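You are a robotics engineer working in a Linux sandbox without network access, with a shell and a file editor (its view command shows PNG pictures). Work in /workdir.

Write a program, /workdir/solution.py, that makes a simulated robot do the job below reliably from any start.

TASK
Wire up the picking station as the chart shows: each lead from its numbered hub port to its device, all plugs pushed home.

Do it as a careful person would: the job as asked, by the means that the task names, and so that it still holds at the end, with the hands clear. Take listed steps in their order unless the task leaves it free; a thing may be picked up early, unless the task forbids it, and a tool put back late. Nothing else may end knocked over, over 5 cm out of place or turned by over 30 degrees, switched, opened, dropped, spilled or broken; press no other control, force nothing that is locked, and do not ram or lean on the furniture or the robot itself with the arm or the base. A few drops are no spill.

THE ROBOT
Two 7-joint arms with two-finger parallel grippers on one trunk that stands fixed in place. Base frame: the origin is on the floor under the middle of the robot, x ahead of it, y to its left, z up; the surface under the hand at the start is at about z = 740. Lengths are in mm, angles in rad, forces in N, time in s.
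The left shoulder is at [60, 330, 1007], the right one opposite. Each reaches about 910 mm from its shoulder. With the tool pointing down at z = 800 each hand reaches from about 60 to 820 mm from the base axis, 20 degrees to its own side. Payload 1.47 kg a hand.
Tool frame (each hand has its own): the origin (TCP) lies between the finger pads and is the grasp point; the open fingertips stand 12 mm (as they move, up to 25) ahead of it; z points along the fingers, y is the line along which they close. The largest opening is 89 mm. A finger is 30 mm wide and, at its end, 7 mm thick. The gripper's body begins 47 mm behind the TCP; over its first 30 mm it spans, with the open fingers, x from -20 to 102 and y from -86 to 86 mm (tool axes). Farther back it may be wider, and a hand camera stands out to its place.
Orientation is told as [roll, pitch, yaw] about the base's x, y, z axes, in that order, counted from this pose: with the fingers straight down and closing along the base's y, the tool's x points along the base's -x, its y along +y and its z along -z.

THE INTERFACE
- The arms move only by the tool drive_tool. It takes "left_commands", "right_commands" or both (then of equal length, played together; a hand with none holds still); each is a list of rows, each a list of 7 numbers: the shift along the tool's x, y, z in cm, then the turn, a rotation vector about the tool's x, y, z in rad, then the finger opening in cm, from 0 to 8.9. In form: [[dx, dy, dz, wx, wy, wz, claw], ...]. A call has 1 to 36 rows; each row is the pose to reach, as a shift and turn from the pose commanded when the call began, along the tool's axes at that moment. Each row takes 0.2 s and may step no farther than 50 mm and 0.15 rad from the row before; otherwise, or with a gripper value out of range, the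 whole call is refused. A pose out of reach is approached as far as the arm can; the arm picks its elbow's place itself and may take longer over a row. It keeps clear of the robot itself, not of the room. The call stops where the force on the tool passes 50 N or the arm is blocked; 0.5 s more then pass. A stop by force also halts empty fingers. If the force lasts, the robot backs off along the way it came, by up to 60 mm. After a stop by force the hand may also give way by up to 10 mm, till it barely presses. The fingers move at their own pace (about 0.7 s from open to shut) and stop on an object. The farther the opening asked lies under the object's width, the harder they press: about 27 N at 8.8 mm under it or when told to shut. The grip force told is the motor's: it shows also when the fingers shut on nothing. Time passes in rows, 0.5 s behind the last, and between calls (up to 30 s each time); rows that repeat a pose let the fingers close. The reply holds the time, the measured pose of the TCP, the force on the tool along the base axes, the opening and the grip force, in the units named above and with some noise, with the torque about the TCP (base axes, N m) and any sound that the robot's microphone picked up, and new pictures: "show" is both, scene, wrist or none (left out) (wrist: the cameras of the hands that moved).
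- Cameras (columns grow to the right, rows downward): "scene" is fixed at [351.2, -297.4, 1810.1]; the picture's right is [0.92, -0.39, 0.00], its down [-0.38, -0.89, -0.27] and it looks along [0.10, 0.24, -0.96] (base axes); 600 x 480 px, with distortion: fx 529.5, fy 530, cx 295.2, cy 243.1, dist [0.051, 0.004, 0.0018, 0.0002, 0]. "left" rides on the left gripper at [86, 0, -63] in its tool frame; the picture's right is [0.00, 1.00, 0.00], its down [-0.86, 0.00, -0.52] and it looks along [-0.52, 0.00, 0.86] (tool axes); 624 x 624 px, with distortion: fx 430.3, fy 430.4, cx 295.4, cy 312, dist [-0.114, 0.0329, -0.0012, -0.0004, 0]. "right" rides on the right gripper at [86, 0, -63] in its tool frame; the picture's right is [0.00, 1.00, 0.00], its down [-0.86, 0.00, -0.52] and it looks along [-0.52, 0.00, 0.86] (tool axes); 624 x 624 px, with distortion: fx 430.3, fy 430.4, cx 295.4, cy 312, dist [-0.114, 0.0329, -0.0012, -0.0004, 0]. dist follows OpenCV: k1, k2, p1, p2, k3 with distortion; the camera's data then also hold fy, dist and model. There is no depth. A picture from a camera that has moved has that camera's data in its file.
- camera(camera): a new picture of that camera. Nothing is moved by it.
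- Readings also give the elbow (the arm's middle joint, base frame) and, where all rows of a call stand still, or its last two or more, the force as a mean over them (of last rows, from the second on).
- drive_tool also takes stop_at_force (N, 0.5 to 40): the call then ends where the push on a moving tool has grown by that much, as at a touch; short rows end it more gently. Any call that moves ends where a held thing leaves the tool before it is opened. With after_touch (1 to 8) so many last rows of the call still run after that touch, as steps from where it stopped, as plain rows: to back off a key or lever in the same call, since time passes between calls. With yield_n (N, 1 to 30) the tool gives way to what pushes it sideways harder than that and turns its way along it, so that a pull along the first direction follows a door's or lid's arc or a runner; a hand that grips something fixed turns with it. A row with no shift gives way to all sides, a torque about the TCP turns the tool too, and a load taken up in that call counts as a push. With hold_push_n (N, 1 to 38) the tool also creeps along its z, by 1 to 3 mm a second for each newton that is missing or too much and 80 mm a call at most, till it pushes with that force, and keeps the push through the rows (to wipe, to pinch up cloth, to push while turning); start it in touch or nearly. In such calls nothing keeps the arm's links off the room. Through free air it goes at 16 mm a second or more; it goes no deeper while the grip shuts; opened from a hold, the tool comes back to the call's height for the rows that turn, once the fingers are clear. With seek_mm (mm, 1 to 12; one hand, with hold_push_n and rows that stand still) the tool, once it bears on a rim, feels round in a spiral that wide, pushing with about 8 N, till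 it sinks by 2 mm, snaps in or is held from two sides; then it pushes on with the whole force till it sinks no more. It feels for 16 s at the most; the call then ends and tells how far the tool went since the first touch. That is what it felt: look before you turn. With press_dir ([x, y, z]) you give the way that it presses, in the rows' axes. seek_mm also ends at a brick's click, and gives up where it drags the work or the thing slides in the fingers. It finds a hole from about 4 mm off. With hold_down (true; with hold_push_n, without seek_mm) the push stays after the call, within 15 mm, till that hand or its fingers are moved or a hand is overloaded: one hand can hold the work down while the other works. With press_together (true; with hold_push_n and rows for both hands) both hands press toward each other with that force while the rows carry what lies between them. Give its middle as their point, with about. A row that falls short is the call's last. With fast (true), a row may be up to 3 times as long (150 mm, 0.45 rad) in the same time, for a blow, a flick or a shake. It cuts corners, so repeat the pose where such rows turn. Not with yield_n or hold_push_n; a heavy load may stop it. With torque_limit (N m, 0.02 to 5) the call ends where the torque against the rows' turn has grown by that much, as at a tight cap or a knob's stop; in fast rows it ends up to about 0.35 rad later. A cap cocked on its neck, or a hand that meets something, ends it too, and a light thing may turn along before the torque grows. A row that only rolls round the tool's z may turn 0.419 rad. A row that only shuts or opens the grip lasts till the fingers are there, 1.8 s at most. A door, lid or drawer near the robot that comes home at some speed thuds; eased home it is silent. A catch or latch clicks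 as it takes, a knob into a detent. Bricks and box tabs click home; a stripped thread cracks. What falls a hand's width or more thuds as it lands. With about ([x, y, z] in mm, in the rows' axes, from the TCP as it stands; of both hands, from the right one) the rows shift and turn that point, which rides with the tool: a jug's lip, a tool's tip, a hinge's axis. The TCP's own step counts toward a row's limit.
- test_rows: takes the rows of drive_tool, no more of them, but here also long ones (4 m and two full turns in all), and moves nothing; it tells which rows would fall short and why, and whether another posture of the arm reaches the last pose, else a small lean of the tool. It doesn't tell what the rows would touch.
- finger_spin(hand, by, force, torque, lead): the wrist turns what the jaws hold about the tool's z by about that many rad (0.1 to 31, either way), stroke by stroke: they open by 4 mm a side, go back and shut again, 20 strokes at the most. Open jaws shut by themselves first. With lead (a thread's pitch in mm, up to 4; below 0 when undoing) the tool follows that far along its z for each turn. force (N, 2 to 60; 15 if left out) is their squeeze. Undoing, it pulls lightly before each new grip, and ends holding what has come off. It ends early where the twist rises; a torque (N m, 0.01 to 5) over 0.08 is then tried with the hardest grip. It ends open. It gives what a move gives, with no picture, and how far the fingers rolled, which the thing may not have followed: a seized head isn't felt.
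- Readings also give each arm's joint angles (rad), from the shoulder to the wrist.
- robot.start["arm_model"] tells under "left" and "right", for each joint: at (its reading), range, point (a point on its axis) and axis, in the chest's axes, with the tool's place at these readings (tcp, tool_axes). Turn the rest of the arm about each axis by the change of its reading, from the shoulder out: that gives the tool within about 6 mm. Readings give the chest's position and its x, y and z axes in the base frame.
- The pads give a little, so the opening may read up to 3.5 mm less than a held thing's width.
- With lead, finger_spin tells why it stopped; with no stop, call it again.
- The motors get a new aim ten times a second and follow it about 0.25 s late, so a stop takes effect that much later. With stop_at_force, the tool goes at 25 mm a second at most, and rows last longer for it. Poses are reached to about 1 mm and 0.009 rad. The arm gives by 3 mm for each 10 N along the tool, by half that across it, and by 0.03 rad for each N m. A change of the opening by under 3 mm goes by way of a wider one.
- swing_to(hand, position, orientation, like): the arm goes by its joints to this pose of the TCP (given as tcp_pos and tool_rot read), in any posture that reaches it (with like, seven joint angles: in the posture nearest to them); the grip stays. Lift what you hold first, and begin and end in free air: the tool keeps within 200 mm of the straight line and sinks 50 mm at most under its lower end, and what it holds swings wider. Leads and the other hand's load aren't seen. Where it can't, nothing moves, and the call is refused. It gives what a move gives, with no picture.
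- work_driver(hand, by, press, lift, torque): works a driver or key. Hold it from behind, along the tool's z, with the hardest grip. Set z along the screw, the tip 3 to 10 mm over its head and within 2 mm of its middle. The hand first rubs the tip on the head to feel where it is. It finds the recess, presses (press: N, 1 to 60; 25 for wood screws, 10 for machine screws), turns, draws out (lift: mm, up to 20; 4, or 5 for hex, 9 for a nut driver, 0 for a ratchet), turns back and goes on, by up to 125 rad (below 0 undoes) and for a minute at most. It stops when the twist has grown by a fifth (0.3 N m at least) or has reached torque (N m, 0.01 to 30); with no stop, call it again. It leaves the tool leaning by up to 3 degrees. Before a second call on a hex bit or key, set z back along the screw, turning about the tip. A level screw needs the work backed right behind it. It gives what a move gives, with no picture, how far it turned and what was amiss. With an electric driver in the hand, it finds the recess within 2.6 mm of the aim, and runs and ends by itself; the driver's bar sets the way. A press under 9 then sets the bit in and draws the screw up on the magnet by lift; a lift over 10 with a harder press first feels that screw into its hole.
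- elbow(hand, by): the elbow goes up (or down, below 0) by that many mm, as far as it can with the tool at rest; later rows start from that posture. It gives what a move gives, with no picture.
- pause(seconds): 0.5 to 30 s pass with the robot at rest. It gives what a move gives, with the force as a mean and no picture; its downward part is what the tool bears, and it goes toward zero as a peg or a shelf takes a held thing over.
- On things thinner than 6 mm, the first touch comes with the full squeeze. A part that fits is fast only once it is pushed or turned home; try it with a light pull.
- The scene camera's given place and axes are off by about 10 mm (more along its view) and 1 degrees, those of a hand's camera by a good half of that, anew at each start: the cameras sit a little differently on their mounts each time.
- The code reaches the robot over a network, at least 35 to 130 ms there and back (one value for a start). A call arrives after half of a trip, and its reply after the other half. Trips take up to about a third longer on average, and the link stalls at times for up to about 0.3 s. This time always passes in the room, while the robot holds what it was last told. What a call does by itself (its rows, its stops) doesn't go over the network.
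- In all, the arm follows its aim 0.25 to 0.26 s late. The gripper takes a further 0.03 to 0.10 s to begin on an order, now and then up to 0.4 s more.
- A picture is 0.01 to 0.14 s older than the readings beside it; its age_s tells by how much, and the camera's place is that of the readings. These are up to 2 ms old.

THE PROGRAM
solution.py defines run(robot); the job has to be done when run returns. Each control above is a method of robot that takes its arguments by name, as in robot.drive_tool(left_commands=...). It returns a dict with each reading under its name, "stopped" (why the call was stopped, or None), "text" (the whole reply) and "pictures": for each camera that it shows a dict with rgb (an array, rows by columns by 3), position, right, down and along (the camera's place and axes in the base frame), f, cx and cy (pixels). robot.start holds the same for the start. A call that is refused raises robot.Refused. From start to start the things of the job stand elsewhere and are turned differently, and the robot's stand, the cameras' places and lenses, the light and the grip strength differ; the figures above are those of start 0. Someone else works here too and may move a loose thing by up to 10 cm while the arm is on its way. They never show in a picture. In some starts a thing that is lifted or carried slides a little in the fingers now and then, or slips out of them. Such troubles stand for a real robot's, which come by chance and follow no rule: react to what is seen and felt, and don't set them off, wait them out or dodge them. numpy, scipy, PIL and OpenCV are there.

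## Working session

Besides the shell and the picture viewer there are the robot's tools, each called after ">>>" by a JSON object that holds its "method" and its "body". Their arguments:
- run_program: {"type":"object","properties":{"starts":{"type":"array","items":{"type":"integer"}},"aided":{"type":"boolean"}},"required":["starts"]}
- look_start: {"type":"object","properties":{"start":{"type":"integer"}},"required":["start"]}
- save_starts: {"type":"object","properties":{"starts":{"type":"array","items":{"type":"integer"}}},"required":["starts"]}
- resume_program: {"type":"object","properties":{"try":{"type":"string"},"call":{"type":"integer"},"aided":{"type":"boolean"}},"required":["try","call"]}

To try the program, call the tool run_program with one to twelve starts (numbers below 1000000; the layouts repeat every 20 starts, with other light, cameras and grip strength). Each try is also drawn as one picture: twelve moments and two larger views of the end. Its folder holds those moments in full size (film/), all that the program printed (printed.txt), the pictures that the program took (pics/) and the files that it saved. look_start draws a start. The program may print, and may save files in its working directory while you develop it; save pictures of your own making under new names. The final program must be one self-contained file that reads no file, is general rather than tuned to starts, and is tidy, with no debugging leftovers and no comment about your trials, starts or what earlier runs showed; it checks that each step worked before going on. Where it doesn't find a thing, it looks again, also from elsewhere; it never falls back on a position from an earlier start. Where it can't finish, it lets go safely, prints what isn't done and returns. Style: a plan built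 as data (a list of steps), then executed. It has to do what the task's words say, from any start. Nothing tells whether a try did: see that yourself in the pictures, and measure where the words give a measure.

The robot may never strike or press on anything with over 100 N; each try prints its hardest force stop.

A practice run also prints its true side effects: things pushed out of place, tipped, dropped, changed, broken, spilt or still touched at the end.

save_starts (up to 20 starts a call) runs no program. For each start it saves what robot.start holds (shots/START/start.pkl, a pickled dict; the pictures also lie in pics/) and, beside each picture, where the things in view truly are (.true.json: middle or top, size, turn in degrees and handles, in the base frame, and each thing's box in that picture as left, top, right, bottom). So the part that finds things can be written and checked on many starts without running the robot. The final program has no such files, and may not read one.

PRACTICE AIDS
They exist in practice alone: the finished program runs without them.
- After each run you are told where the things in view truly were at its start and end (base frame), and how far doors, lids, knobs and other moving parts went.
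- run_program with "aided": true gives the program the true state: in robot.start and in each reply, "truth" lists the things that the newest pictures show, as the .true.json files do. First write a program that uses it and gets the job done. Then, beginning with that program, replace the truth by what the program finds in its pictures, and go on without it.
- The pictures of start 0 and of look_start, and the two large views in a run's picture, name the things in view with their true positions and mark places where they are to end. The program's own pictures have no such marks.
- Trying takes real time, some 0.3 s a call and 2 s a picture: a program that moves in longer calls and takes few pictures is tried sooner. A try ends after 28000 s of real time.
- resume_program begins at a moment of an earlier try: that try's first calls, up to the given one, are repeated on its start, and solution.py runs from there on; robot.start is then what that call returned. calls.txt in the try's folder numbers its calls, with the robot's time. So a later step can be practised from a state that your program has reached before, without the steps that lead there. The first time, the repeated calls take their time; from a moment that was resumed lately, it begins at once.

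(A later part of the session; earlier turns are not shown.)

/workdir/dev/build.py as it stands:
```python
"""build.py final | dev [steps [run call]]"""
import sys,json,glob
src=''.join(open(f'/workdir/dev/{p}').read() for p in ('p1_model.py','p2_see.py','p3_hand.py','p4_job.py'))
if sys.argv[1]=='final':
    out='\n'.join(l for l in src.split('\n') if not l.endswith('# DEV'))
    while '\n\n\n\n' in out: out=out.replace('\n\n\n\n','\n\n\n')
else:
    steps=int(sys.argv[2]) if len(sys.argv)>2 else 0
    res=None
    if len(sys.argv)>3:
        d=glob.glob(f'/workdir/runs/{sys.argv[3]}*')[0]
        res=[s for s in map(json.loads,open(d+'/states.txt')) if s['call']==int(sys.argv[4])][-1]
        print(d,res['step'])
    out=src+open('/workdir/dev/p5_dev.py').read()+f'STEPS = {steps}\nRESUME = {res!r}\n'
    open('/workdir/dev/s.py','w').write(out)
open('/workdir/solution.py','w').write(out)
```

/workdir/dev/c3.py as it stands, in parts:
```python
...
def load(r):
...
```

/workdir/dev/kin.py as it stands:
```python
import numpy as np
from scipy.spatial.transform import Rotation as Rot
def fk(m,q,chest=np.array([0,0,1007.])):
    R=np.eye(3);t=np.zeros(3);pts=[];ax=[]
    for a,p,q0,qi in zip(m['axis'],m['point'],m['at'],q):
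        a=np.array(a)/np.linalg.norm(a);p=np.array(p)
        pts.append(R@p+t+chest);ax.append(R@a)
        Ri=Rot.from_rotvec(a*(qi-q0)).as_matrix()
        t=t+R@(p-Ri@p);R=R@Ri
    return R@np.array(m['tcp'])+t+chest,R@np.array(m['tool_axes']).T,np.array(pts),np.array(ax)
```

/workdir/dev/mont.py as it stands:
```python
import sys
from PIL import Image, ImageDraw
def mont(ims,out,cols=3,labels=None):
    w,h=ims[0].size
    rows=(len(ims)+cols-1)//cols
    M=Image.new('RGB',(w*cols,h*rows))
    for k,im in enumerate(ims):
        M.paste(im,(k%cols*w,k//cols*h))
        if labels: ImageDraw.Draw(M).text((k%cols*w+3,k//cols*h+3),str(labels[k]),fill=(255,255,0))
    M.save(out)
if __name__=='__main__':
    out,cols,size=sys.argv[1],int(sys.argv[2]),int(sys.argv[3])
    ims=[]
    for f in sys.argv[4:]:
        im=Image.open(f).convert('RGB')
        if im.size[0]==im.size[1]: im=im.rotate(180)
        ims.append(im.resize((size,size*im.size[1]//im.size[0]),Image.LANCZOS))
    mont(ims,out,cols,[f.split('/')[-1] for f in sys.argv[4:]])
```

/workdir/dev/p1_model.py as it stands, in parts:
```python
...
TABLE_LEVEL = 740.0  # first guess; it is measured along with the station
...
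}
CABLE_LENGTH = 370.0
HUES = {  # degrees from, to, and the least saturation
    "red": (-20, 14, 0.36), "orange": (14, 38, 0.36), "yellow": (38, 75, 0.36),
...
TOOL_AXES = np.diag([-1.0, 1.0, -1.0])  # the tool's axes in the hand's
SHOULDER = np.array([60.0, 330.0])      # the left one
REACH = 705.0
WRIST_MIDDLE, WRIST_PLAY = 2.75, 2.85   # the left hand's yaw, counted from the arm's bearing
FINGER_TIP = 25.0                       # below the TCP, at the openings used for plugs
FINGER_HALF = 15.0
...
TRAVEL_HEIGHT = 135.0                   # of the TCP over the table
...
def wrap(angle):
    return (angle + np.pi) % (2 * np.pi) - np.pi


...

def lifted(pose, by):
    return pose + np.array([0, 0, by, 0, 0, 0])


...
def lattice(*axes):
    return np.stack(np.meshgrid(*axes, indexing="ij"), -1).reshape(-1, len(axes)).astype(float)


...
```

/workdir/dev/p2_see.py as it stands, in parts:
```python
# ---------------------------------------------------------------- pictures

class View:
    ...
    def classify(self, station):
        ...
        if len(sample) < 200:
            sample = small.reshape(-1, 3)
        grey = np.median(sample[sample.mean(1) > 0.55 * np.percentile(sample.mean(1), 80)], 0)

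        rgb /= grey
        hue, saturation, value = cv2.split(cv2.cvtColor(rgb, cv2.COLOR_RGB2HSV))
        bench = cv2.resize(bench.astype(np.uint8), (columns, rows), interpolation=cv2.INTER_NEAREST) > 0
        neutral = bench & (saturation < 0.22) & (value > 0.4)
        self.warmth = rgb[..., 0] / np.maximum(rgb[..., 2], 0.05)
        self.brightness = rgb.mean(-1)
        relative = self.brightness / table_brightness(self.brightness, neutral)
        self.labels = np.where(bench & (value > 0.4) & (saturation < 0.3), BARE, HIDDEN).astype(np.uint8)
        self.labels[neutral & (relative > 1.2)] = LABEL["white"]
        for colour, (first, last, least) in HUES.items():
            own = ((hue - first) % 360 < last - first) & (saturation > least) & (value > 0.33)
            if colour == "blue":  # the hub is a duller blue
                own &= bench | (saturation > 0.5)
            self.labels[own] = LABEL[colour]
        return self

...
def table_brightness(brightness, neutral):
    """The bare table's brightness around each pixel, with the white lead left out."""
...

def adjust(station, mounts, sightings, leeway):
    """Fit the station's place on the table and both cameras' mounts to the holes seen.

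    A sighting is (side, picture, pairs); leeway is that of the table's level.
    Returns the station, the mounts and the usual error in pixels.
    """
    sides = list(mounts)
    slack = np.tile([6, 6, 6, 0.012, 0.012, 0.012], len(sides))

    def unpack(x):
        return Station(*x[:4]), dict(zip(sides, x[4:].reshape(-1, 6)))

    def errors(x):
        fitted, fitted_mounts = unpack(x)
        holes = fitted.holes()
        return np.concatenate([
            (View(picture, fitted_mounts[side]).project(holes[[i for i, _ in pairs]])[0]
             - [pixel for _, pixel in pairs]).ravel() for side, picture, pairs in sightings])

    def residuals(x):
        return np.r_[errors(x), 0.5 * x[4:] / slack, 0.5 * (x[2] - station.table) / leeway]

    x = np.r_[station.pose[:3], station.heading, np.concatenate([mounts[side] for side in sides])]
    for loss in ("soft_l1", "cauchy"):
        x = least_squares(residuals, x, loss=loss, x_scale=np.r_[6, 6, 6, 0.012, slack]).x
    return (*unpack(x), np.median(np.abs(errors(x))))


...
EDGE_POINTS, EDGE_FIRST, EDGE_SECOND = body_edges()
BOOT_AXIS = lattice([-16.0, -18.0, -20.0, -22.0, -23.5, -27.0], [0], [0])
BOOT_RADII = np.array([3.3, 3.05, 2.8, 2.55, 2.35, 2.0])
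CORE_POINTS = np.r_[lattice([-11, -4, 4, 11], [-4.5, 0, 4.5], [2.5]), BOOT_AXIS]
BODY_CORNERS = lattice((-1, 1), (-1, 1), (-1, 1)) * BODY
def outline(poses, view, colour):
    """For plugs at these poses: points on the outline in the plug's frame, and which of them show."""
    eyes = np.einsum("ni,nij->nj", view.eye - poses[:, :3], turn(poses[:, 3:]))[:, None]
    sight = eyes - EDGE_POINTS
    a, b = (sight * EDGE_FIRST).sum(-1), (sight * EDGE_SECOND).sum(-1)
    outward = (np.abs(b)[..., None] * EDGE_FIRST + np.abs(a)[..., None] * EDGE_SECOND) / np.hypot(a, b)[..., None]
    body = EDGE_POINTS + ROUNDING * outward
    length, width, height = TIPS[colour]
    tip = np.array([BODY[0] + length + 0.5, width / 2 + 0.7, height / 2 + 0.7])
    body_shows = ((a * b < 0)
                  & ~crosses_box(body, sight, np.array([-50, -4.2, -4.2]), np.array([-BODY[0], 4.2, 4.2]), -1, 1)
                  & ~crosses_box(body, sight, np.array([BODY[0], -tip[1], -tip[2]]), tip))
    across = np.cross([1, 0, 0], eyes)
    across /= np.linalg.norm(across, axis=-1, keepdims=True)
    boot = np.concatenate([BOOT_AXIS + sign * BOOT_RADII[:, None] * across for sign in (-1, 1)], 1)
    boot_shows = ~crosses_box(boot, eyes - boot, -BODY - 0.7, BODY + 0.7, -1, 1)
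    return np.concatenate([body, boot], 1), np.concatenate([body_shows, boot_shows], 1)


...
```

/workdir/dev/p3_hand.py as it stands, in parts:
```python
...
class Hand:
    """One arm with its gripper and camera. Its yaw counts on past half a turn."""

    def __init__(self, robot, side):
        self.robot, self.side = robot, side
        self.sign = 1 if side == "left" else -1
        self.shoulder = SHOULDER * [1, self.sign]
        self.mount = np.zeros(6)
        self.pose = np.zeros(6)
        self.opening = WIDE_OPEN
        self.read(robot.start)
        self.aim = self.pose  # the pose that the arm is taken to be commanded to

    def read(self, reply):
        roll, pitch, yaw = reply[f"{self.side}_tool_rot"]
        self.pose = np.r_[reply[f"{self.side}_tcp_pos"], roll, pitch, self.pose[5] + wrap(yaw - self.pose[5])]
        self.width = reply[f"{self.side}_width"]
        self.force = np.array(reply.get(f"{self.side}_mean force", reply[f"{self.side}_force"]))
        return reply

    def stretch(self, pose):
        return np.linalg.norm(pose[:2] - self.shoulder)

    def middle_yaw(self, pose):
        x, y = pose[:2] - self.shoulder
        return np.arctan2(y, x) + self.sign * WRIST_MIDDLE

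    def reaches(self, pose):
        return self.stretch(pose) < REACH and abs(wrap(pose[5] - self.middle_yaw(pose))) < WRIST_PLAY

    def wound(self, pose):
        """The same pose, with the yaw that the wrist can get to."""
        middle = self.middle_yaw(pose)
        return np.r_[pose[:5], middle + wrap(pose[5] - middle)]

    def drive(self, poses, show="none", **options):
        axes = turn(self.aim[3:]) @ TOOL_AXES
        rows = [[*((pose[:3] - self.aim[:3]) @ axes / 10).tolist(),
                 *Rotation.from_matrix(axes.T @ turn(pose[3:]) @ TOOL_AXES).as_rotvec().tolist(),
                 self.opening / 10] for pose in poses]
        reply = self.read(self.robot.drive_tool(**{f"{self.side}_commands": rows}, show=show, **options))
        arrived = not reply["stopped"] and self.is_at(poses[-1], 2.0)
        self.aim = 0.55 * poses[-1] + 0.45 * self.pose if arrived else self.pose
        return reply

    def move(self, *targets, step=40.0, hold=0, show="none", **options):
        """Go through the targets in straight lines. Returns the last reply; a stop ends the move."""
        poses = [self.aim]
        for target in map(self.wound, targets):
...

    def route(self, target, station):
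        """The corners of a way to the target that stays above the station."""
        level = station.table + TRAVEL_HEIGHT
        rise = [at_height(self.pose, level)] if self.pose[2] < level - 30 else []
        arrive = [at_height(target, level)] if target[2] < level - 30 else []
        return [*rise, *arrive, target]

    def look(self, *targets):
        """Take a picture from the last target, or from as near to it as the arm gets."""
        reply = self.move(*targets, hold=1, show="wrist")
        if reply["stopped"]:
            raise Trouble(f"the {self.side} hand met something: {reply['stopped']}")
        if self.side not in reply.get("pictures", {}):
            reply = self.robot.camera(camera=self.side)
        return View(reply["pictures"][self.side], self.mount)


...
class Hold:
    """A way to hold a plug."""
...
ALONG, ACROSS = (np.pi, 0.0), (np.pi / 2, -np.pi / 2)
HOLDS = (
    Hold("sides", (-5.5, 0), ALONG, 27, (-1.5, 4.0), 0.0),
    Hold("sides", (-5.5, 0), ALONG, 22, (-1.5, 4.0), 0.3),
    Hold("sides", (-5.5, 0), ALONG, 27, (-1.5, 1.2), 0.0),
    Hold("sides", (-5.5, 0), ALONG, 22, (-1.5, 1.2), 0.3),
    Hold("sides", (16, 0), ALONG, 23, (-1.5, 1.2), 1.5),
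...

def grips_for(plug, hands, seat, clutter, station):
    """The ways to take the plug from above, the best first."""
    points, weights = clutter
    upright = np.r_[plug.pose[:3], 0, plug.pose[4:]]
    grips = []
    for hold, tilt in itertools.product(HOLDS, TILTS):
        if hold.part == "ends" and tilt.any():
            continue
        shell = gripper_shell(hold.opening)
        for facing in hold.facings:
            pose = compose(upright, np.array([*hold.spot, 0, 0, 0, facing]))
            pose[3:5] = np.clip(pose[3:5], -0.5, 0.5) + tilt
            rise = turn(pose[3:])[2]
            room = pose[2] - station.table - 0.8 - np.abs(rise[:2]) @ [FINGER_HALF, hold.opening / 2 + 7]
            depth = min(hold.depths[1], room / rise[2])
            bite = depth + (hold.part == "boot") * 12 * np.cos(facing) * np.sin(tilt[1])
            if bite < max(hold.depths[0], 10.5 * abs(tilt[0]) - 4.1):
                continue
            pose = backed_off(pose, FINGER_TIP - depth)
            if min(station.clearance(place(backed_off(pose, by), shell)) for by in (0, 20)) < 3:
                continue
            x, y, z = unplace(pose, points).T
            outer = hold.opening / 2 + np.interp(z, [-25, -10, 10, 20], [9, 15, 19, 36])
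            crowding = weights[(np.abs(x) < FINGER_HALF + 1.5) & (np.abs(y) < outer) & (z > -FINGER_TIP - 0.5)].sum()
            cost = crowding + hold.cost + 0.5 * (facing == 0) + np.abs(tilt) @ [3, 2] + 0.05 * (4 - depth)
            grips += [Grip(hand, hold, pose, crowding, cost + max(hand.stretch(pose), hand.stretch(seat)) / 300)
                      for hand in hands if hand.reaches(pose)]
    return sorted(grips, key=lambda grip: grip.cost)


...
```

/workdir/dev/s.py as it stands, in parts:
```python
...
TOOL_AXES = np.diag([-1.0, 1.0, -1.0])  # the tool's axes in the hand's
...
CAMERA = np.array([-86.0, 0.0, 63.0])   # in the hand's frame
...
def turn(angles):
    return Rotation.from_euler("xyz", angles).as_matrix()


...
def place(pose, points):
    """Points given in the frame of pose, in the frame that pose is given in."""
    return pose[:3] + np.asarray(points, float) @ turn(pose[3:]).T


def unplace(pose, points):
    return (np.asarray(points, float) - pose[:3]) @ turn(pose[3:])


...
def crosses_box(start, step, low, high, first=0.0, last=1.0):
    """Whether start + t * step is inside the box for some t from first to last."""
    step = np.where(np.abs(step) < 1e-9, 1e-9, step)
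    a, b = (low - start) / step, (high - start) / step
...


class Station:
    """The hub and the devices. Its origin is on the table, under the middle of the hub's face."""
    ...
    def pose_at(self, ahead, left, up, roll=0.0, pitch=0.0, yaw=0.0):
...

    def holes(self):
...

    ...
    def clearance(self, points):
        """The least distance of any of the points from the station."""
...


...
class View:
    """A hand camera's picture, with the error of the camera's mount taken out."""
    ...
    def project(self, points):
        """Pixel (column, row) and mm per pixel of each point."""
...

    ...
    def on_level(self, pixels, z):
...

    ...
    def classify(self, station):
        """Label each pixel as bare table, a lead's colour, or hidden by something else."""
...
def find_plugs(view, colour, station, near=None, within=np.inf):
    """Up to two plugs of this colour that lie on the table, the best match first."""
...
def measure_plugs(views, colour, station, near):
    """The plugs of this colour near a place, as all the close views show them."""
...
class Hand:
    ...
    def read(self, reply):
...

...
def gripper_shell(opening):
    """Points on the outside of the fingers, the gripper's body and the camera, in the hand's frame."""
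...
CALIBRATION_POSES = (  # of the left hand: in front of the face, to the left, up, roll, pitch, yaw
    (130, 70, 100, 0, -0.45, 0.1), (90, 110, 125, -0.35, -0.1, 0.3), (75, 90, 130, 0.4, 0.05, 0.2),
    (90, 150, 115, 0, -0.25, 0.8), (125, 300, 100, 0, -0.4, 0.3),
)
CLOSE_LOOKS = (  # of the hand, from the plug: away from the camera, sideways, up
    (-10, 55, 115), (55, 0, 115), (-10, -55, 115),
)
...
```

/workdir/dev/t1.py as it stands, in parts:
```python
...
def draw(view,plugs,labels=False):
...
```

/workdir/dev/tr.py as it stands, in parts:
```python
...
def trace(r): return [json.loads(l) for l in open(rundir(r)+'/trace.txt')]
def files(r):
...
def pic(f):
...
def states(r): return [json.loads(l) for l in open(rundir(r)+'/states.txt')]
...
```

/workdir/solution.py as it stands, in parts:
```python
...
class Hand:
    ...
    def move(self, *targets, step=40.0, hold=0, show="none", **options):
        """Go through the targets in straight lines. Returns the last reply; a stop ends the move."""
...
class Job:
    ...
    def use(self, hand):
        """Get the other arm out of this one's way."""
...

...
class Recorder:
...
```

```bash
cd /workdir/dev; cat > c6.py <<'E'
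from s import *
from tr import *
np.set_printoptions(precision=2,suppress=True,linewidth=200)
p0=pic(files('010')[2]);st=Station(600,0,740,0)
AX=np.array([[0,1,0],[-.857,0,-.515],[-.515,0,.857]]).T
def picture(pose):
    R=turn(pose[3:])@TOOL_AXES@AX
    return dict(p0,position=place(pose,CAMERA),right=R[:,0],down=R[:,1],along=R[:,2])
def visible(pose):
    v=View(picture(pose));H=st.holes();px,sc=v.project(H)
    d=H-v.eye;cos=d@st.inward/np.linalg.norm(d,axis=1)
    fing=np.zeros(len(H),bool)
    a,b=unplace(pose,v.eye),unplace(pose,H)
    for s in (-1,1): fing|=crosses_box(a,b-a,np.array([-19,min(s*40,s*70),-16]),np.array([19,max(s*40,s*70),60]))
    return np.nonzero((px>15).all(1)&(px<609).all(1)&(cos>0.4)&(sc<0.95)&~fing&((H-v.eye)@v.axes[:,2]>0)&(px[:,1]<560))[0]
def analyse(poses,show=False):
    P=[];
    for sign in (1,-1):
        mirror=np.array([-1,sign,1,sign,1,sign])
        for q in poses:
            pose=st.pose_at(*(mirror*q));P.append(((1-sign)//2,picture(pose),visible(pose)))
            if show and sign==1: print('   ',q,P[-1][2],'clear %.0f'%st.clearance(place(pose,gripper_shell(88))))
    n=len(P)
    def err(x):
        H=Station(600+x[0],x[1],740,x[2]*.001).holes();m=x[3:15].reshape(2,6)*[5,5,5,.008,.008,.008];w=x[15:].reshape(n,6)*[.3,.3,.3,.001,.001,.001]
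        return np.r_[np.concatenate([View(p,m[s]+wi).project(H[i])[0].ravel() for (s,p,i),wi in zip(P,w)])/.06,x[3:]]
    N=15+6*n;J=np.array([(err(np.eye(N)[k]*.01)-err(np.zeros(N)))/.01 for k in range(N)]).T
    C=np.linalg.inv(J.T@J)
    V=[picture(np.r_[np.array(o)+[0,0,740],0,0,0]) for o in CLOSE_LOOKS];X=np.array([0,0,746.5]);px=[View(p).project(X)[0] for p in V]
    def out(m):
        m=m*[5,5,5,.008,.008,.008];vs=[View(p,m) for p in V]
        g=np.mean([v.on_level(u,746.5) for v,u in zip(vs,px)],0)
        t=least_squares(lambda y:np.concatenate([v.project(y)[0]-u for v,u in zip(vs,px)]),X).x
        return np.r_[g[:2],t]
    G=np.array([(out(np.eye(6)[k]*.05)-out(np.zeros(6)))/.05 for k in range(6)]).T
    print(len(poses),'station',np.sqrt(np.diag(C)[:3]),'ground xy, triangulated xyz',np.sqrt(np.diag(G@C[3:9,3:9]@G.T)))
    return np.sqrt(np.r_[np.diag(C)[:2],np.diag(G@C[3:9,3:9]@G.T)])
if __name__=='__main__':
  analyse(CALIBRATION_POSES,1)
  A=list(CALIBRATION_POSES)
  analyse(A+[(70,120,115,0,-0.2,1.2)],1)
  analyse(A+[(70,-20,115,0,-0.2,-1.1)],1)
  analyse(A+[(70,120,115,0,-0.2,1.2),(70,-20,115,0,-0.2,-1.1)])
  analyse(A+[(85,120,100,0.45,0,1.57)],1)
  analyse(A+[(85,120,100,-0.45,0,1.57)],1)
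E
python3 c6.py
```

```text
    (130, 70, 100, 0, -0.45, 0.1) [3 4 5] clear 100
    (90, 110, 125, -0.35, -0.1, 0.3) [3 4 5 6 7] clear 69
    (75, 90, 130, 0.4, 0.05, 0.2) [2 3] clear 54
    (90, 150, 115, 0, -0.25, 0.8) [0 1 2 3] clear 40
    (125, 300, 100, 0, -0.4, 0.3) [0 1] clear 88
5 station [0.36 0.35 0.9 ] ground xy, triangulated xyz [0.37 0.37 0.39 0.37 0.19]
    (130, 70, 100, 0, -0.45, 0.1) [3 4 5] clear 100
    (90, 110, 125, -0.35, -0.1, 0.3) [3 4 5 6 7] clear 69
    (75, 90, 130, 0.4, 0.05, 0.2) [2 3] clear 54
    (90, 150, 115, 0, -0.25, 0.8) [0 1 2 3] clear 40
    (125, 300, 100, 0, -0.4, 0.3) [0 1] clear 88
    (70, 120, 115, 0, -0.2, 1.2) [2 3 4] clear 18
6 station [0.24 0.24 0.82] ground xy, triangulated xyz [0.26 0.27 0.27 0.27 0.16]
    (130, 70, 100, 0, -0.45, 0.1) [3 4 5] clear 100
    (90, 110, 125, -0.35, -0.1, 0.3) [3 4 5 6 7] clear 69
    (75, 90, 130, 0.4, 0.05, 0.2) [2 3] clear 54
    (90, 150, 115, 0, -0.25, 0.8) [0 1 2 3] clear 40
    (125, 300, 100, 0, -0.4, 0.3) [0 1] clear 88
    (70, -20, 115, 0, -0.2, -1.1) [5 6 7 8] clear 18
6 station [0.18 0.21 0.87] ground xy, triangulated xyz [0.22 0.22 0.22 0.22 0.15]
7 station [0.15 0.17 0.78] ground xy, triangulated xyz [0.19 0.19 0.18 0.19 0.14]
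    (130, 70, 100, 0, -0.45, 0.1) [3 4 5] clear 100
    (90, 110, 125, -0.35, -0.1, 0.3) [3 4 5 6 7] clear 69
    (75, 90, 130, 0.4, 0.05, 0.2) [2 3] clear 54
    (90, 150, 115, 0, -0.25, 0.8) [0 1 2 3] clear 40
    (125, 300, 100, 0, -0.4, 0.3) [0 1] clear 88
    (85, 120, 100, 0.45, 0, 1.57) [] clear 6
6 station [0.36 0.35 0.9 ] ground xy, triangulated xyz [0.37 0.37 0.39 0.37 0.19]
    (130, 70, 100, 0, -0.45, 0.1) [3 4 5] clear 100
    (90, 110, 125, -0.35, -0.1, 0.3) [3 4 5 6 7] clear 69
    (75, 90, 130, 0.4, 0.05, 0.2) [2 3] clear 54
    (90, 150, 115, 0, -0.25, 0.8) [0 1 2 3] clear 40
    (125, 300, 100, 0, -0.4, 0.3) [0 1] clear 88
    (85, 120, 100, -0.45, 0, 1.57) [2 3 4 5] clear 32
6 station [0.2  0.2  0.76] ground xy, triangulated xyz [0.23 0.23 0.24 0.23 0.16]
```

```bash
cd /workdir/dev; python3 build.py dev; cat >> ../solution.py <<'E'

def run(robot):
    import re
    robot = Recorder(robot)
    job = Job(robot)
    job.station = Station(645, -50, 740, 0)
    hand = job.use(job.hands[0])
    for yaw in (0, 0.7, 1.57, 3.14, 4.4):
      hand.move(np.array([400, 150, 900, 0, 0, yaw]))
      for z in (768, 855, 950):
        out = []
        for y in (-150, -75, 0, 75, 150, 225):
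                xs = list(range(330, 100, -10))
                poses = [np.r_[x, y, z, 0, 0, yaw] for x in xs]
                axes = turn(hand.aim[3:]) @ TOOL_AXES
                rows = [[*((pose[:3] - hand.aim[:3]) @ axes / 10).tolist(), *Rotation.from_matrix(axes.T @ turn(pose[3:]) @ TOOL_AXES).as_rotvec().tolist(), 2.7] for pose in poses]
                t = robot.r.test_rows(left_commands=rows)["text"]
                m = re.search(r"\(row (\d+): ([^;]*);", t)
                out.append(f"{y}:" + (f"{xs[int(m[1]) - 1]} {m[2][-14:]}" if m else "ok"))
        print(yaw, z, " | ".join(out))
E
```

```text
(no output)
```

>>> {"method": "run_program", "body": {"starts": [1]}}

```text
start 1: the program ran to its end; ended at 21 s after 96 calls; force stops 0; side effects: none; picture: runs/011_start1/film.png
truly, at the start (base frame, mm): blue lead middle [406.0, 312.0, 742.0]; blue plug middle [412.0, 192.0, 746.0], turned -167.0 degrees; blue plug middle [455.0, 202.0, 746.0], turned -167.0 degrees; red lead middle [522.0, 253.0, 742.0]; red plug middle [558.0, 138.0, 746.0], turned -152.0 degrees; red plug middle [596.0, 158.0, 746.0], turned -152.0 degrees; green lead middle [471.0, -48.0, 742.0]; green plug middle [425.0, -155.0, 746.0], turned 155.0 degrees; green plug middle [465.0, -173.0, 746.0], turned 155.0 degrees; orange lead middle [521.0, -113.0, 742.0]; orange plug middle [509.0, 9.0, 746.0], turned -12.0 degrees; orange plug middle [552.0, 0.0, 746.0], turned -12.0 degrees; white lead middle [422.0, -364.0, 742.0]; white plug middle [371.0, -252.0, 746.0], turned 14.0 degrees; white plug middle [414.0, -241.0, 746.0], turned 14.0 degrees; yellow lead middle [558.0, -336.0, 742.0]
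truly, at the end (base frame, mm): blue lead middle [406.0, 312.0, 742.0]; blue plug middle [412.0, 192.0, 746.0], turned -167.0 degrees; blue plug middle [455.0, 202.0, 746.0], turned -167.0 degrees; red lead middle [522.0, 253.0, 742.0]; red plug middle [558.0, 138.0, 746.0], turned -152.0 degrees; red plug middle [596.0, 158.0, 746.0], turned -152.0 degrees; green lead middle [471.0, -48.0, 742.0]; green plug middle [425.0, -155.0, 746.0], turned 155.0 degrees; green plug middle [465.0, -173.0, 746.0], turned 155.0 degrees; orange lead middle [521.0, -113.0, 742.0]; orange plug middle [509.0, 9.0, 746.0], turned -12.0 degrees; orange plug middle [552.0, 0.0, 746.0], turned -12.0 degrees; white lead middle [422.0, -364.0, 742.0]; white plug middle [371.0, -252.0, 746.0], turned 14.0 degrees; white plug middle [414.0, -241.0, 746.0], turned 14.0 degrees; yellow lead middle [558.0, -336.0, 742.0]
0 768 -150:ok | -75:ok | 0:ok | 75:ok | 150:ok | 225:200 e robot's body
0 855 -150:ok | -75:ok | 0:ok | 75:ok | 150:ok | 225:120  the shoulder)
0 950 -150:ok | -75:ok | 0:ok | 75:ok | 150:ok | 225:140 e robot's body
0.7 768 -150:ok | -75:ok | 0:ok | 75:ok | 150:ok | 225:200 e robot's body
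0.7 855 -150:ok | -75:ok | 0:ok | 75:ok | 150:ok | 225:170 e robot's body
0.7 950 -150:ok | -75:ok | 0:ok | 75:ok | 150:ok | 225:170 e robot's body
1.57 768 -150:ok | -75:ok | 0:ok | 75:ok | 150:ok | 225:200 e robot's body
1.57 855 -150:ok | -75:ok | 0:ok | 75:ok | 150:ok | 225:120  the shoulder)
1.57 950 -150:ok | -75:ok | 0:ok | 75:ok | 150:ok | 225:110 e robot's body
3.14 768 -150:ok | -75:ok | 0:ok | 75:ok | 150:110 e robot's body | 225:200  the shoulder)
3.14 855 -150:ok | -75:ok | 0:ok | 75:ok | 150:ok | 225:120 e robot's body
3.14 950 -150:ok | -75:ok | 0:ok | 75:ok | 150:ok | 225:130 e robot's body
4.4 768 -150:ok | -75:ok | 0:ok | 75:ok | 150:130 e robot's body | 225:210 e robot's body
4.4 855 -150:ok | -75:ok | 0:ok | 75:ok | 150:ok | 225:120  the shoulder)
4.4 950 -150:ok | -75:ok | 0:ok | 75:ok | 150:ok | 225:110 e robot's body
```

```bash
cat /workdir/runs/011*/printed.txt
```

```text
0 768 -150:ok | -75:ok | 0:ok | 75:ok | 150:ok | 225:200 e robot's body
0 855 -150:ok | -75:ok | 0:ok | 75:ok | 150:ok | 225:120  the shoulder)
0 950 -150:ok | -75:ok | 0:ok | 75:ok | 150:ok | 225:140 e robot's body
0.7 768 -150:ok | -75:ok | 0:ok | 75:ok | 150:ok | 225:200 e robot's body
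0.7 855 -150:ok | -75:ok | 0:ok | 75:ok | 150:ok | 225:170 e robot's body
0.7 950 -150:ok | -75:ok | 0:ok | 75:ok | 150:ok | 225:170 e robot's body
1.57 768 -150:ok | -75:ok | 0:ok | 75:ok | 150:ok | 225:200 e robot's body
1.57 855 -150:ok | -75:ok | 0:ok | 75:ok | 150:ok | 225:120  the shoulder)
1.57 950 -150:ok | -75:ok | 0:ok | 75:ok | 150:ok | 225:110 e robot's body
3.14 768 -150:ok | -75:ok | 0:ok | 75:ok | 150:110 e robot's body | 225:200  the shoulder)
3.14 855 -150:ok | -75:ok | 0:ok | 75:ok | 150:ok | 225:120 e robot's body
3.14 950 -150:ok | -75:ok | 0:ok | 75:ok | 150:ok | 225:130 e robot's body
4.4 768 -150:ok | -75:ok | 0:ok | 75:ok | 150:130 e robot's body | 225:210 e robot's body
4.4 855 -150:ok | -75:ok | 0:ok | 75:ok | 150:ok | 225:120  the shoulder)
4.4 950 -150:ok | -75:ok | 0:ok | 75:ok | 150:ok | 225:110 e robot's body
```

```bash
cd /workdir/dev; cat > w1.py <<'E'
from s import *
from tr import *
from t1 import draw
import sys,mont
def views(r,ns):
    F=files(r);T={t['n']:t for t in trace(r)};out=[]
    for n in ns:
        s=[s for s in states(r) if s['call']<=n][-1];st=Station(*s['station'])
        out.append(View(pic(F[n]),np.array(s['hands'][T[n]['side']=='right']['mount'])).classify(st))
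    return out,st
if __name__=='__main__':
    V,st=views(sys.argv[1],[int(a) for a in sys.argv[3:]]);c=sys.argv[2]
    P=[p for p in measure_plugs(V[:3],c,st,find_plugs(V[0],c,st)[0].pose)]
    print([(p.pose,p.misfit) for p in P])
    ims=[Image.fromarray(draw(v,P,l)) for l in (0,1) for v in V]
    mont.mont([i.resize((470,470)) for i in ims],'../v/a.png',len(V))
E
python3 w1.py 009_start1 white 112 113 114 120; python3 tr.py 009_start1 115 122 | cut -c1-200
```

```text
[(array([ 370.14, -252.75,  751.51,   -1.08,   -0.09,    1.78]), np.float64(0.23847698672643233)), (array([ 412.83, -243.8 ,  746.68,    0.  ,    0.  ,    1.71]), np.float64(0.2733821743793448))]
115 r 6 303.1 [415.2, -249.2, 788.0] [0.0, 0.002, -1.431] F [-0.6, 0.6, -0.6] T [0.0, -0.02, 0.01] w 26.5 el [112.5, -312.6, 1296.9] {} 
116 r 2 304.1 [413.7, -248.9, 788.2] [0.002, 0.002, -1.431] F [0.5, -1.0, 0.2] T [-0.01, 0.0, 0.02] w 26.5 el [115.6, -313.8, 1299.4] {} 
117 r 6 305.9 [413.1, -249.8, 768.1] [0.002, 0.002, -1.431] F [-0.9, 0.4, -0.5] T [0.01, -0.03, 0.02] w 26.5 el [127.3, -284.9, 1292.4] {'stop_at_force': 6} 
118 r 2 307.0 [413.2, -249.8, 768.1] [-0.007, -0.004, -1.431] F [-0.2, -0.7, -0.4] T [0.0, 0.0, 0.0] w 17.3 el [128.4, -285.2, 1293.3] {'show': 'wrist'} 
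119 r 23 320.1 [604.7, -344.3, 854.6] [0.0, -0.004, -3.135] F [0.5, -0.2, -1.1] T [0.0, 0.02, 0.04] w 17.3 el [223.8, -228.0, 1234.2] {'stop_at_force': 6} 
120 r 0 320.1 None None F None T None w None el None {'camera': 'right'} 
121 r 6 323.0 [604.9, -343.8, 806.5] [0.0, -0.003, 3.14] F [0.4, 0.0, -0.1] T [0.01, 0.0, 0.0] w 17.3 el [243.7, -218.8, 1213.6] {'stop_at_force': 6} 
122 r 20 327.6 [625.8, -344.8, 806.6] [-0.002, -0.012, 3.138] F [0.4, -0.8, -0.2] T [0.02, -0.02, 0.02] w 17.3 el [256.5, -224.2, 1200.8] {'stop_at_force': 15} stopped in row 20 (right hand): the forc
```

View /workdir/v/a.png

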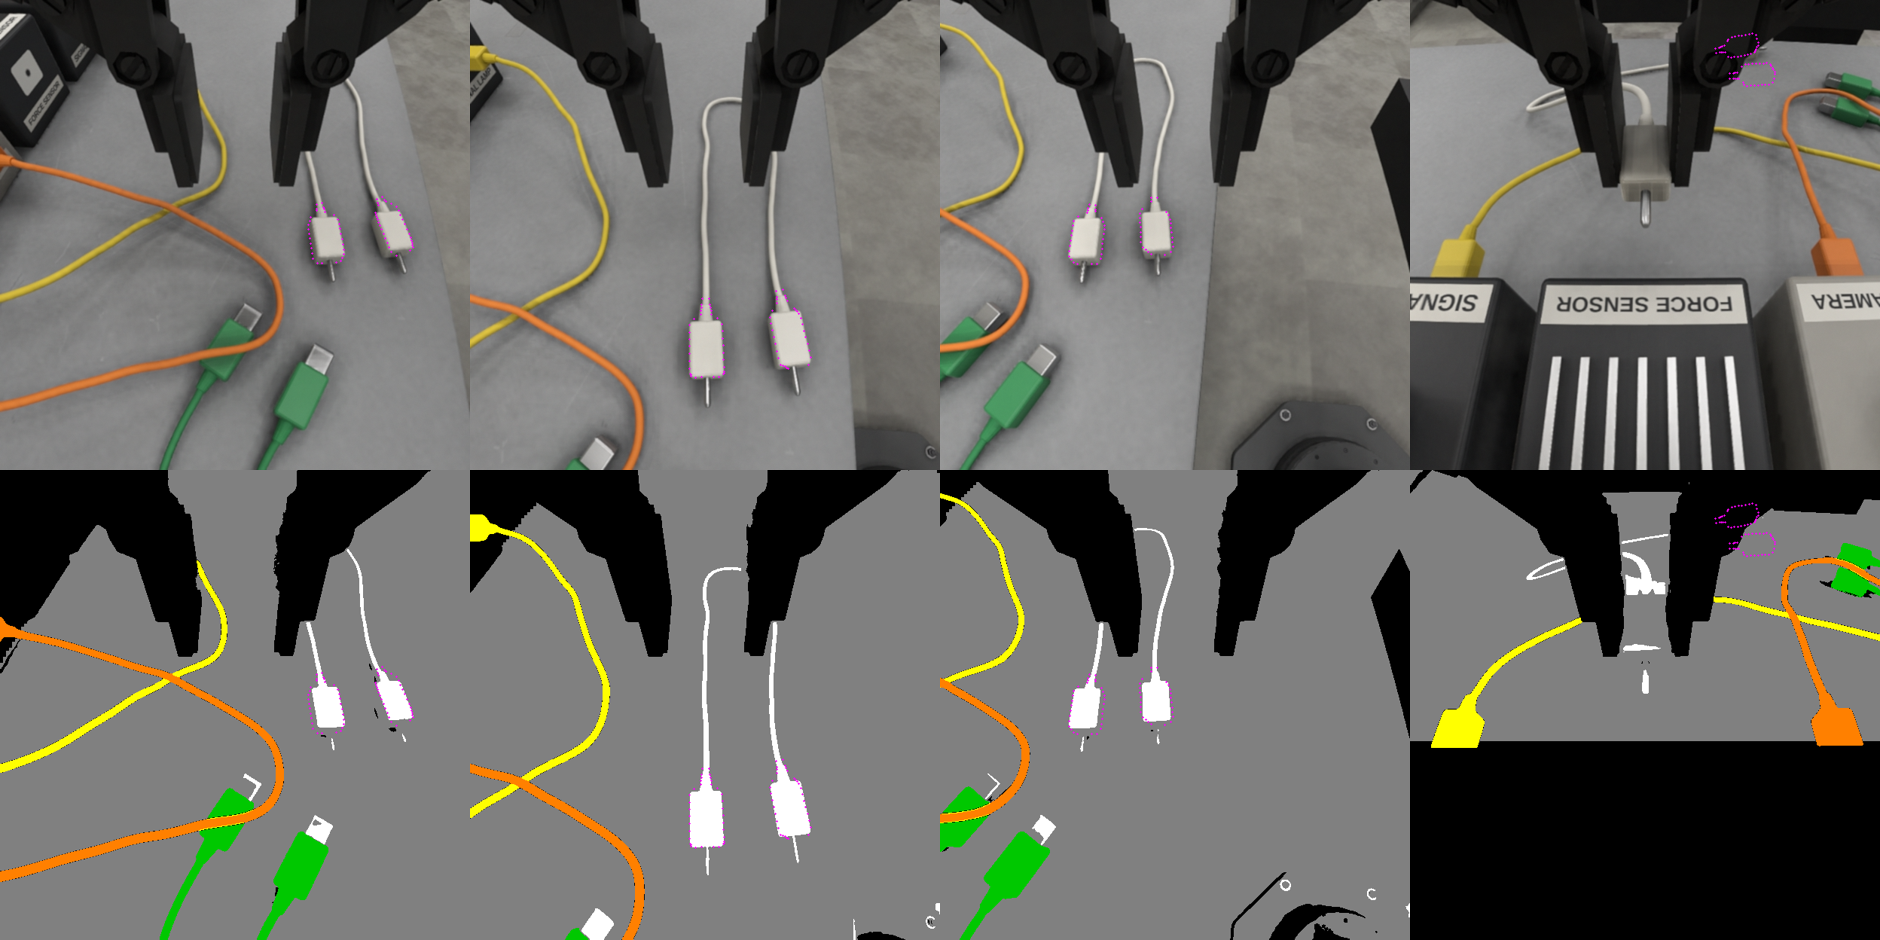

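```bash
cd /workdir/dev; cat > ed.py <<'E'
def sub(f,pairs):
    p='/workdir/dev/'+f;s=open(p).read()
    for a,b in pairs:
        assert s.count(a)==1,(f,s.count(a),a)
        s=s.replace(a,b)
    open(p,'w').write(s)
E
python3 - <<'E'
import sys,pickle; sys.path.insert(0,'/workdir/dev')
from kin import *
from scipy.optimize import least_squares
np.set_printoptions(precision=2,suppress=True)
for side,sg in (('left',1),('right',-1)):
    m=pickle.load(open('/workdir/shots/0/start.pkl','rb'))['arm_model'][side]
    def f(q):
        p,R,_,_=fk(m,q); Rt=Rot.from_euler('xyz',[0,0,np.pi]).as_matrix()@np.diag([-1,1,-1.])
        return np.r_[p-[290,540*sg,1080],200*Rot.from_matrix(R@Rt.T).as_rotvec(),5*q[2]]
    q=least_squares(f,[-.7,-.6,0,2.3,0,1.5,-.7]).x;print(q,fk(m,q)[2][3])
E
python3 mont.py ../v/a.png 3 620 ../shots/{6,3,18}/pics/000_scene.png
```

```text
[-0.74 -0.57  0.    2.23  0.    1.47 -0.74] [ -23.34  253.91 1282.4 ]
[-0.74 -0.57  0.    2.23  0.    1.48 -0.74] [ -23.41 -253.86 1282.42]
```

View /workdir/v/a.png

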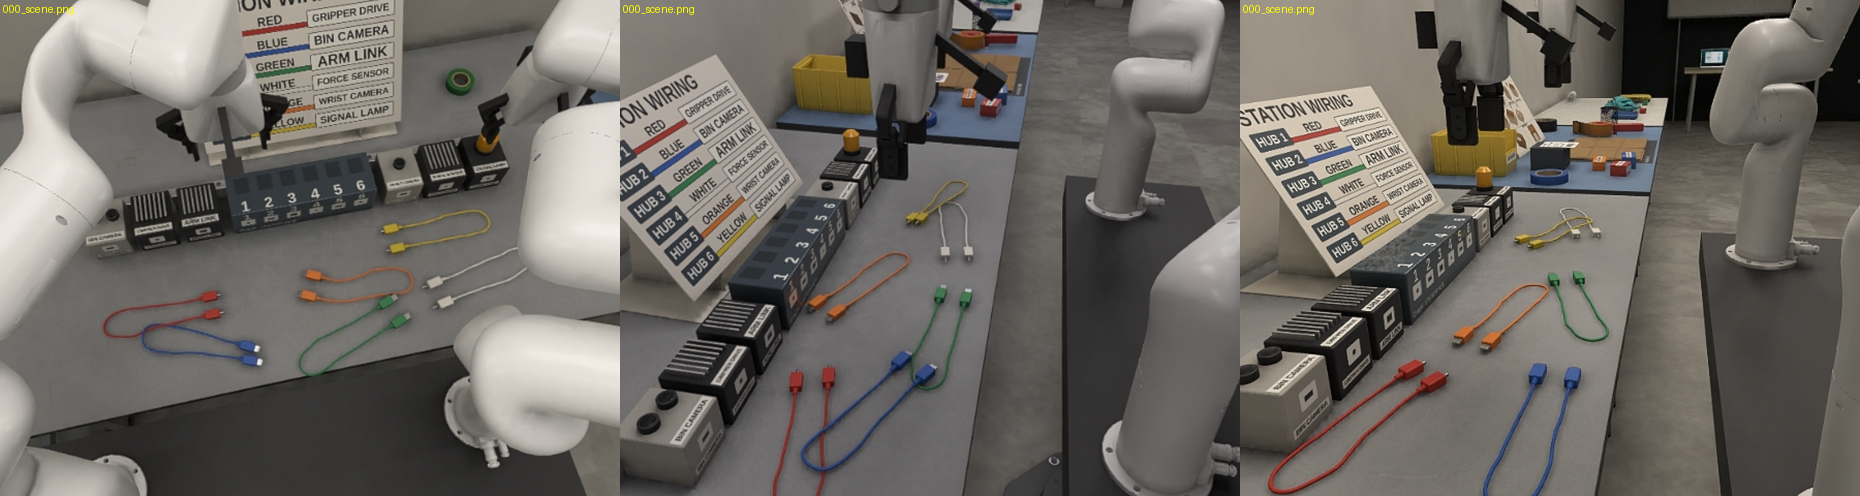

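```bash
cd /workdir/dev; python3 - <<'E'
import pickle
print([tuple(int(a) for a in pickle.load(open(f'/workdir/shots/{i}/start.pkl','rb'))['pictures']['scene']['position']) for i in range(20)])
from ed import sub
sub('p1_model.py',[
('CABLE_LENGTH = 370.0\n',''),
('''SHOULDER = np.array([60.0, 330.0])      # the left one
REACH = 705.0
WRIST_MIDDLE, WRIST_PLAY = 2.75, 2.85   # the left hand's yaw, counted from the arm's bearing
''','''SHOULDER = np.array([60.0, 330, 1007])  # the left one
WRIST_BACK, WRIST_ASIDE = 247.0, 76.0   # from the TCP to the wrist's centre
EASY_SPAN = (175.0, 620.0)              # from the shoulder to the wrist's centre
FULL_SPAN = (120.0, 635.0)
WRIST_MIDDLE, WRIST_PLAY = 3.05, 2.6    # the left hand's yaw, counted from the arm's bearing
REST = np.array([290.0, 540, 1080, 0, 0, np.pi])  # of the left hand
REST_JOINTS = np.array([-0.74, -0.57, 0, 2.23, 0, 1.47, -0.74])
'''),
('''def lifted(pose, by):''','''def mirrored(pose, sign):
    """A pose of the left hand (sign 1) as the right one (sign -1) would take it."""
    return np.asarray(pose, float) * [1, sign, 1, sign, 1, sign]


def lifted(pose, by):'''),
])
sub('p2_see.py',[
('''        self.warmth = rgb[..., 0] / np.maximum(rgb[..., 2], 0.05)
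        self.brightness = rgb.mean(-1)
        relative = self.brightness / table_brightness(self.brightness, neutral)
''','''        brightness = rgb.mean(-1)
        relative = brightness / table_brightness(brightness, neutral)
'''),
('''    A sighting is (side, picture, pairs); leeway is that of the table's level.
    Returns the station, the mounts and the usual error in pixels.
    """
    sides = list(mounts)
    slack = np.tile([6, 6, 6, 0.012, 0.012, 0.012], len(sides))

    def unpack(x):
        return Station(*x[:4]), dict(zip(sides, x[4:].reshape(-1, 6)))

    def errors(x):
        fitted, fitted_mounts = unpack(x)
        holes = fitted.holes()
        return np.concatenate([
            (View(picture, fitted_mounts[side]).project(holes[[i for i, _ in pairs]])[0]
             - [pixel for _, pixel in pairs]).ravel() for side, picture, pairs in sightings])

    def residuals(x):
        return np.r_[errors(x), 0.5 * x[4:] / slack, 0.5 * (x[2] - station.table) / leeway]

    x = np.r_[station.pose[:3], station.heading, np.concatenate([mounts[side] for side in sides])]
    for loss in ("soft_l1", "cauchy"):
        x = least_squares(residuals, x, loss=loss, x_scale=np.r_[6, 6, 6, 0.012, slack]).x
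    return (*unpack(x), np.median(np.abs(errors(x))))
''','''    A sighting is (side, picture, pairs); leeway is that of the table's level, and
    wobble that of each picture's pose, as a share of a mount's.
    Returns the station, the mounts and the usual error in pixels.
    """
    sides = list(mounts)
    slack = np.array([6, 6, 6, 0.012, 0.012, 0.012])
    noise = 0.1 if wobble else 0.5  # pixels

    def unpack(x):
        shifts = x[4:].reshape(-1, 6) * slack
        return Station(*x[:4]), dict(zip(sides, shifts)), shifts[len(sides):] * wobble

    def errors(x):
        fitted, fitted_mounts, wobbles = unpack(x)
        holes = fitted.holes()
        return np.concatenate([
            (View(picture, fitted_mounts[side] + shift).project(holes[[i for i, _ in pairs]])[0]
             - [pixel for _, pixel in pairs]).ravel()
            for (side, picture, pairs), shift in itertools.zip_longest(sightings, wobbles, fillvalue=0)])

    def residuals(x):
        return np.r_[errors(x) / noise, x[4:], (x[2] - station.table) / leeway]

    x = np.concatenate([station.pose[[0, 1, 2, 5]], *(mounts[side] / slack for side in sides),
                        np.zeros(6 * len(sightings) if wobble else 0)])
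    for loss in ("soft_l1", "cauchy"):
        x = least_squares(residuals, x, loss=loss, f_scale=2, x_scale="jac", max_nfev=30).x
    return (*unpack(x)[:2], np.median(np.abs(errors(x))))
'''),
('def adjust(station, mounts, sightings, leeway):','def adjust(station, mounts, sightings, leeway, wobble=0.0):'),
('CORE_POINTS = np.r_[lattice([-11, -4, 4, 11], [-4.5, 0, 4.5], [2.5]), BOOT_AXIS]','CORE_POINTS = np.r_[lattice([-11, -4, 4, 11], [-4.5, 0, 4.5], [5.5]), BOOT_AXIS]'),
('''    eyes = np.einsum("ni,nij->nj", view.eye - poses[:, :3], turn(poses[:, 3:]))[:, None]
    sight = eyes - EDGE_POINTS
    a, b = (sight * EDGE_FIRST).sum(-1), (sight * EDGE_SECOND).sum(-1)
''','''    rotations = turn(poses[:, 3:])
    eyes = np.einsum("ni,nij->nj", view.eye - poses[:, :3], rotations)[:, None]
    sight = eyes - EDGE_POINTS
    a, b = (sight * EDGE_FIRST).sum(-1), (sight * EDGE_SECOND).sum(-1)
    if colour == "white":  # only the faces that look upward are brighter than the table
        a, b = (np.where(rotations[:, 2] @ normals.T > 0.5, facing, np.minimum(facing, -0.7 * np.abs(other)))
                for normals, facing, other in ((EDGE_FIRST, a, b), (EDGE_SECOND, b, a)))
'''),
('''    outward = (np.abs(b)[..., None] * EDGE_FIRST + np.abs(a)[..., None] * EDGE_SECOND) / np.hypot(a, b)[..., None]
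''','''    outward = np.abs(b)[..., None] * EDGE_FIRST + np.abs(a)[..., None] * EDGE_SECOND
    outward /= np.hypot(a, b)[..., None] + 1e-9
'''),
])
sub('p3_hand.py',[
('''    """One arm with its gripper and camera. Its yaw counts on past half a turn."""''','''    """One arm with its gripper and camera. Its yaw counts on past half a turn, as the wrist is wound."""'''),
('''SHOULDER * [1, self.sign]
        self.mount = np.zeros(6)
        self.pose = np.zeros(6)
''','''SHOULDER * [1, self.sign, 1]
        self.mount = np.zeros(6)
'''),
('''        roll, pitch, yaw = reply[f"{self.side}_tool_rot"]
        self.pose = np.r_[reply[f"{self.side}_tcp_pos"], roll, pitch, self.pose[5] + wrap(yaw - self.pose[5])]
''','''        self.joints = np.array(reply[f"{self.side}_joint angles"])
        self.pose = np.r_[reply[f"{self.side}_tcp_pos"], reply[f"{self.side}_tool_rot"]]
        wound = self.middle_yaw(self.pose) + self.sign * self.joints[6]
        self.pose[5] = wound + wrap(self.pose[5] - wound)
'''),
('''    def stretch(self, pose):
        return np.linalg.norm(pose[:2] - self.shoulder)

    def middle_yaw(self, pose):
        x, y = pose[:2] - self.shoulder
        return np.arctan2(y, x) + self.sign * WRIST_MIDDLE

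    def reaches(self, pose):
        return self.stretch(pose) < REACH and abs(wrap(pose[5] - self.middle_yaw(pose))) < WRIST_PLAY
''','''    def middle_yaw(self, pose):
        x, y, _ = pose[:3] - self.shoulder
        return np.arctan2(y, x) + self.sign * WRIST_MIDDLE

    def span(self, pose):
        """From the shoulder to the wrist's centre, with the hand at this pose."""
        up = turn(pose[3:])[:, 2]
        span = pose[:3] + WRIST_BACK * up - self.shoulder
        across = span - (span @ up) * up
        return span - WRIST_ASIDE * across / np.linalg.norm(across)

    def reaches(self, pose):
        return (FULL_SPAN[0] < np.linalg.norm(self.span(pose)) < FULL_SPAN[1]
                and abs(wrap(pose[5] - self.middle_yaw(pose))) < WRIST_PLAY)

    def strain(self, pose):
        """Grows with the way to the pose, and steeply where the arm is folded or stretched right out."""
        span = np.linalg.norm(self.span(pose))
        return span / 300 + abs(span - np.clip(span, *EASY_SPAN)) / 10

    def within_reach(self, pose):
        span = self.span(pose)
        length = np.linalg.norm(span)
        return pose + np.r_[span * (np.clip(length, *EASY_SPAN) / length - 1), 0, 0, 0]
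'''),
('''    def route(self, target, station):
        """The corners of a way to the target that stays above the station."""
        level = station.table + TRAVEL_HEIGHT
''','''    def swing(self, pose, joints):
        """Go to the pose by the joints, into the posture that is nearest to these angles."""
        self.read(self.robot.swing_to(hand=self.side, position=pose[:3].tolist(),
                                      orientation=wrap(pose[3:]).tolist(), like=joints.tolist()))
        self.aim = self.pose

    def route(self, target):
        """The corners of a way to the target that stays above the station."""
        level = TABLE_LEVEL + TRAVEL_HEIGHT
'''),
('''    def look(self, *targets):
        """Take a picture from the last target, or from as near to it as the arm gets."""
        reply = self.move(*targets, hold=1, show="wrist")
''','''    def look(self, pose):
        """Take a picture from this pose, or from as near to it as the arm gets."""
        reply = self.move(*self.route(self.within_reach(pose)), hold=1, show="wrist")
'''),
('Hold("sides", (-5.5, 0), ALONG, 27, (-1.5, 4.0), 0.0),\n    Hold("sides", (-5.5, 0), ALONG, 22, (-1.5, 4.0), 0.3),\n    Hold("sides", (-5.5, 0), ALONG, 27, (-1.5, 1.2), 0.0),\n    Hold("sides", (-5.5, 0), ALONG, 22, (-1.5, 1.2), 0.3),',
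 'Hold("sides", (-6.5, 0), ALONG, 27, (-1.5, 4.0), 0.0),\n    Hold("sides", (-6.5, 0), ALONG, 22, (-1.5, 4.0), 0.3),\n    Hold("sides", (-6.5, 0), ALONG, 27, (-1.5, 1.2), 0.0),\n    Hold("sides", (-6.5, 0), ALONG, 22, (-1.5, 1.2), 0.3),'),
('cost + max(hand.stretch(pose), hand.stretch(seat)) / 300)','cost + hand.strain(pose))'),
('def grips_for(plug, hands, seat, clutter, station):','def grips_for(plug, hands, clutter, station):'),
])
E
python3 - <<'E'
import sys; sys.path.insert(0,'/workdir/dev')
from tr import *
import numpy as np
# relation of joint 7 and the yaw
for r in ('009_start1','008'):
  d=[]
  for t in trace(r):
    if 'joint angles' not in t: continue
    sg=1 if t['side']=='left' else -1
    p=np.array(t['tcp_pos']);b=np.arctan2(p[1]-330*sg,p[0]-60)
    d.append(((sg*(t['tool_rot'][2]-b))%(2*np.pi)-t['joint angles'][6],sg))
  d=np.array(d);print([np.percentile(d[d[:,1]==s,0],[0,10,50,90,100]).round(2) for s in (1,-1)])
E
```

```text
[(351, -297, 1810), (-2, 653, 1303), (215, 713, 1360), (247, 841, 1361), (7, 782, 1230), (176, 832, 1086), (7, 15, 1780), (182, 561, 1567), (255, 810, 1088), (254, 608, 1518), (196, 704, 1447), (167, 693, 1381), (140, 663, 1421), (145, 850, 1102), (96, 839, 1205), (360, 589, 1520), (248, 701, 1444), (228, 731, 1379), (231, 742, 1143), (254, -245, 1836)]
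[array([2.53, 2.88, 3.03, 3.14, 3.43]), array([2.29, 2.71, 3.28, 3.48, 3.66])]
[array([2.53, 3.02, 3.13, 3.24, 3.51]), array([2.5 , 3.12, 3.32, 3.44, 3.68])]
```

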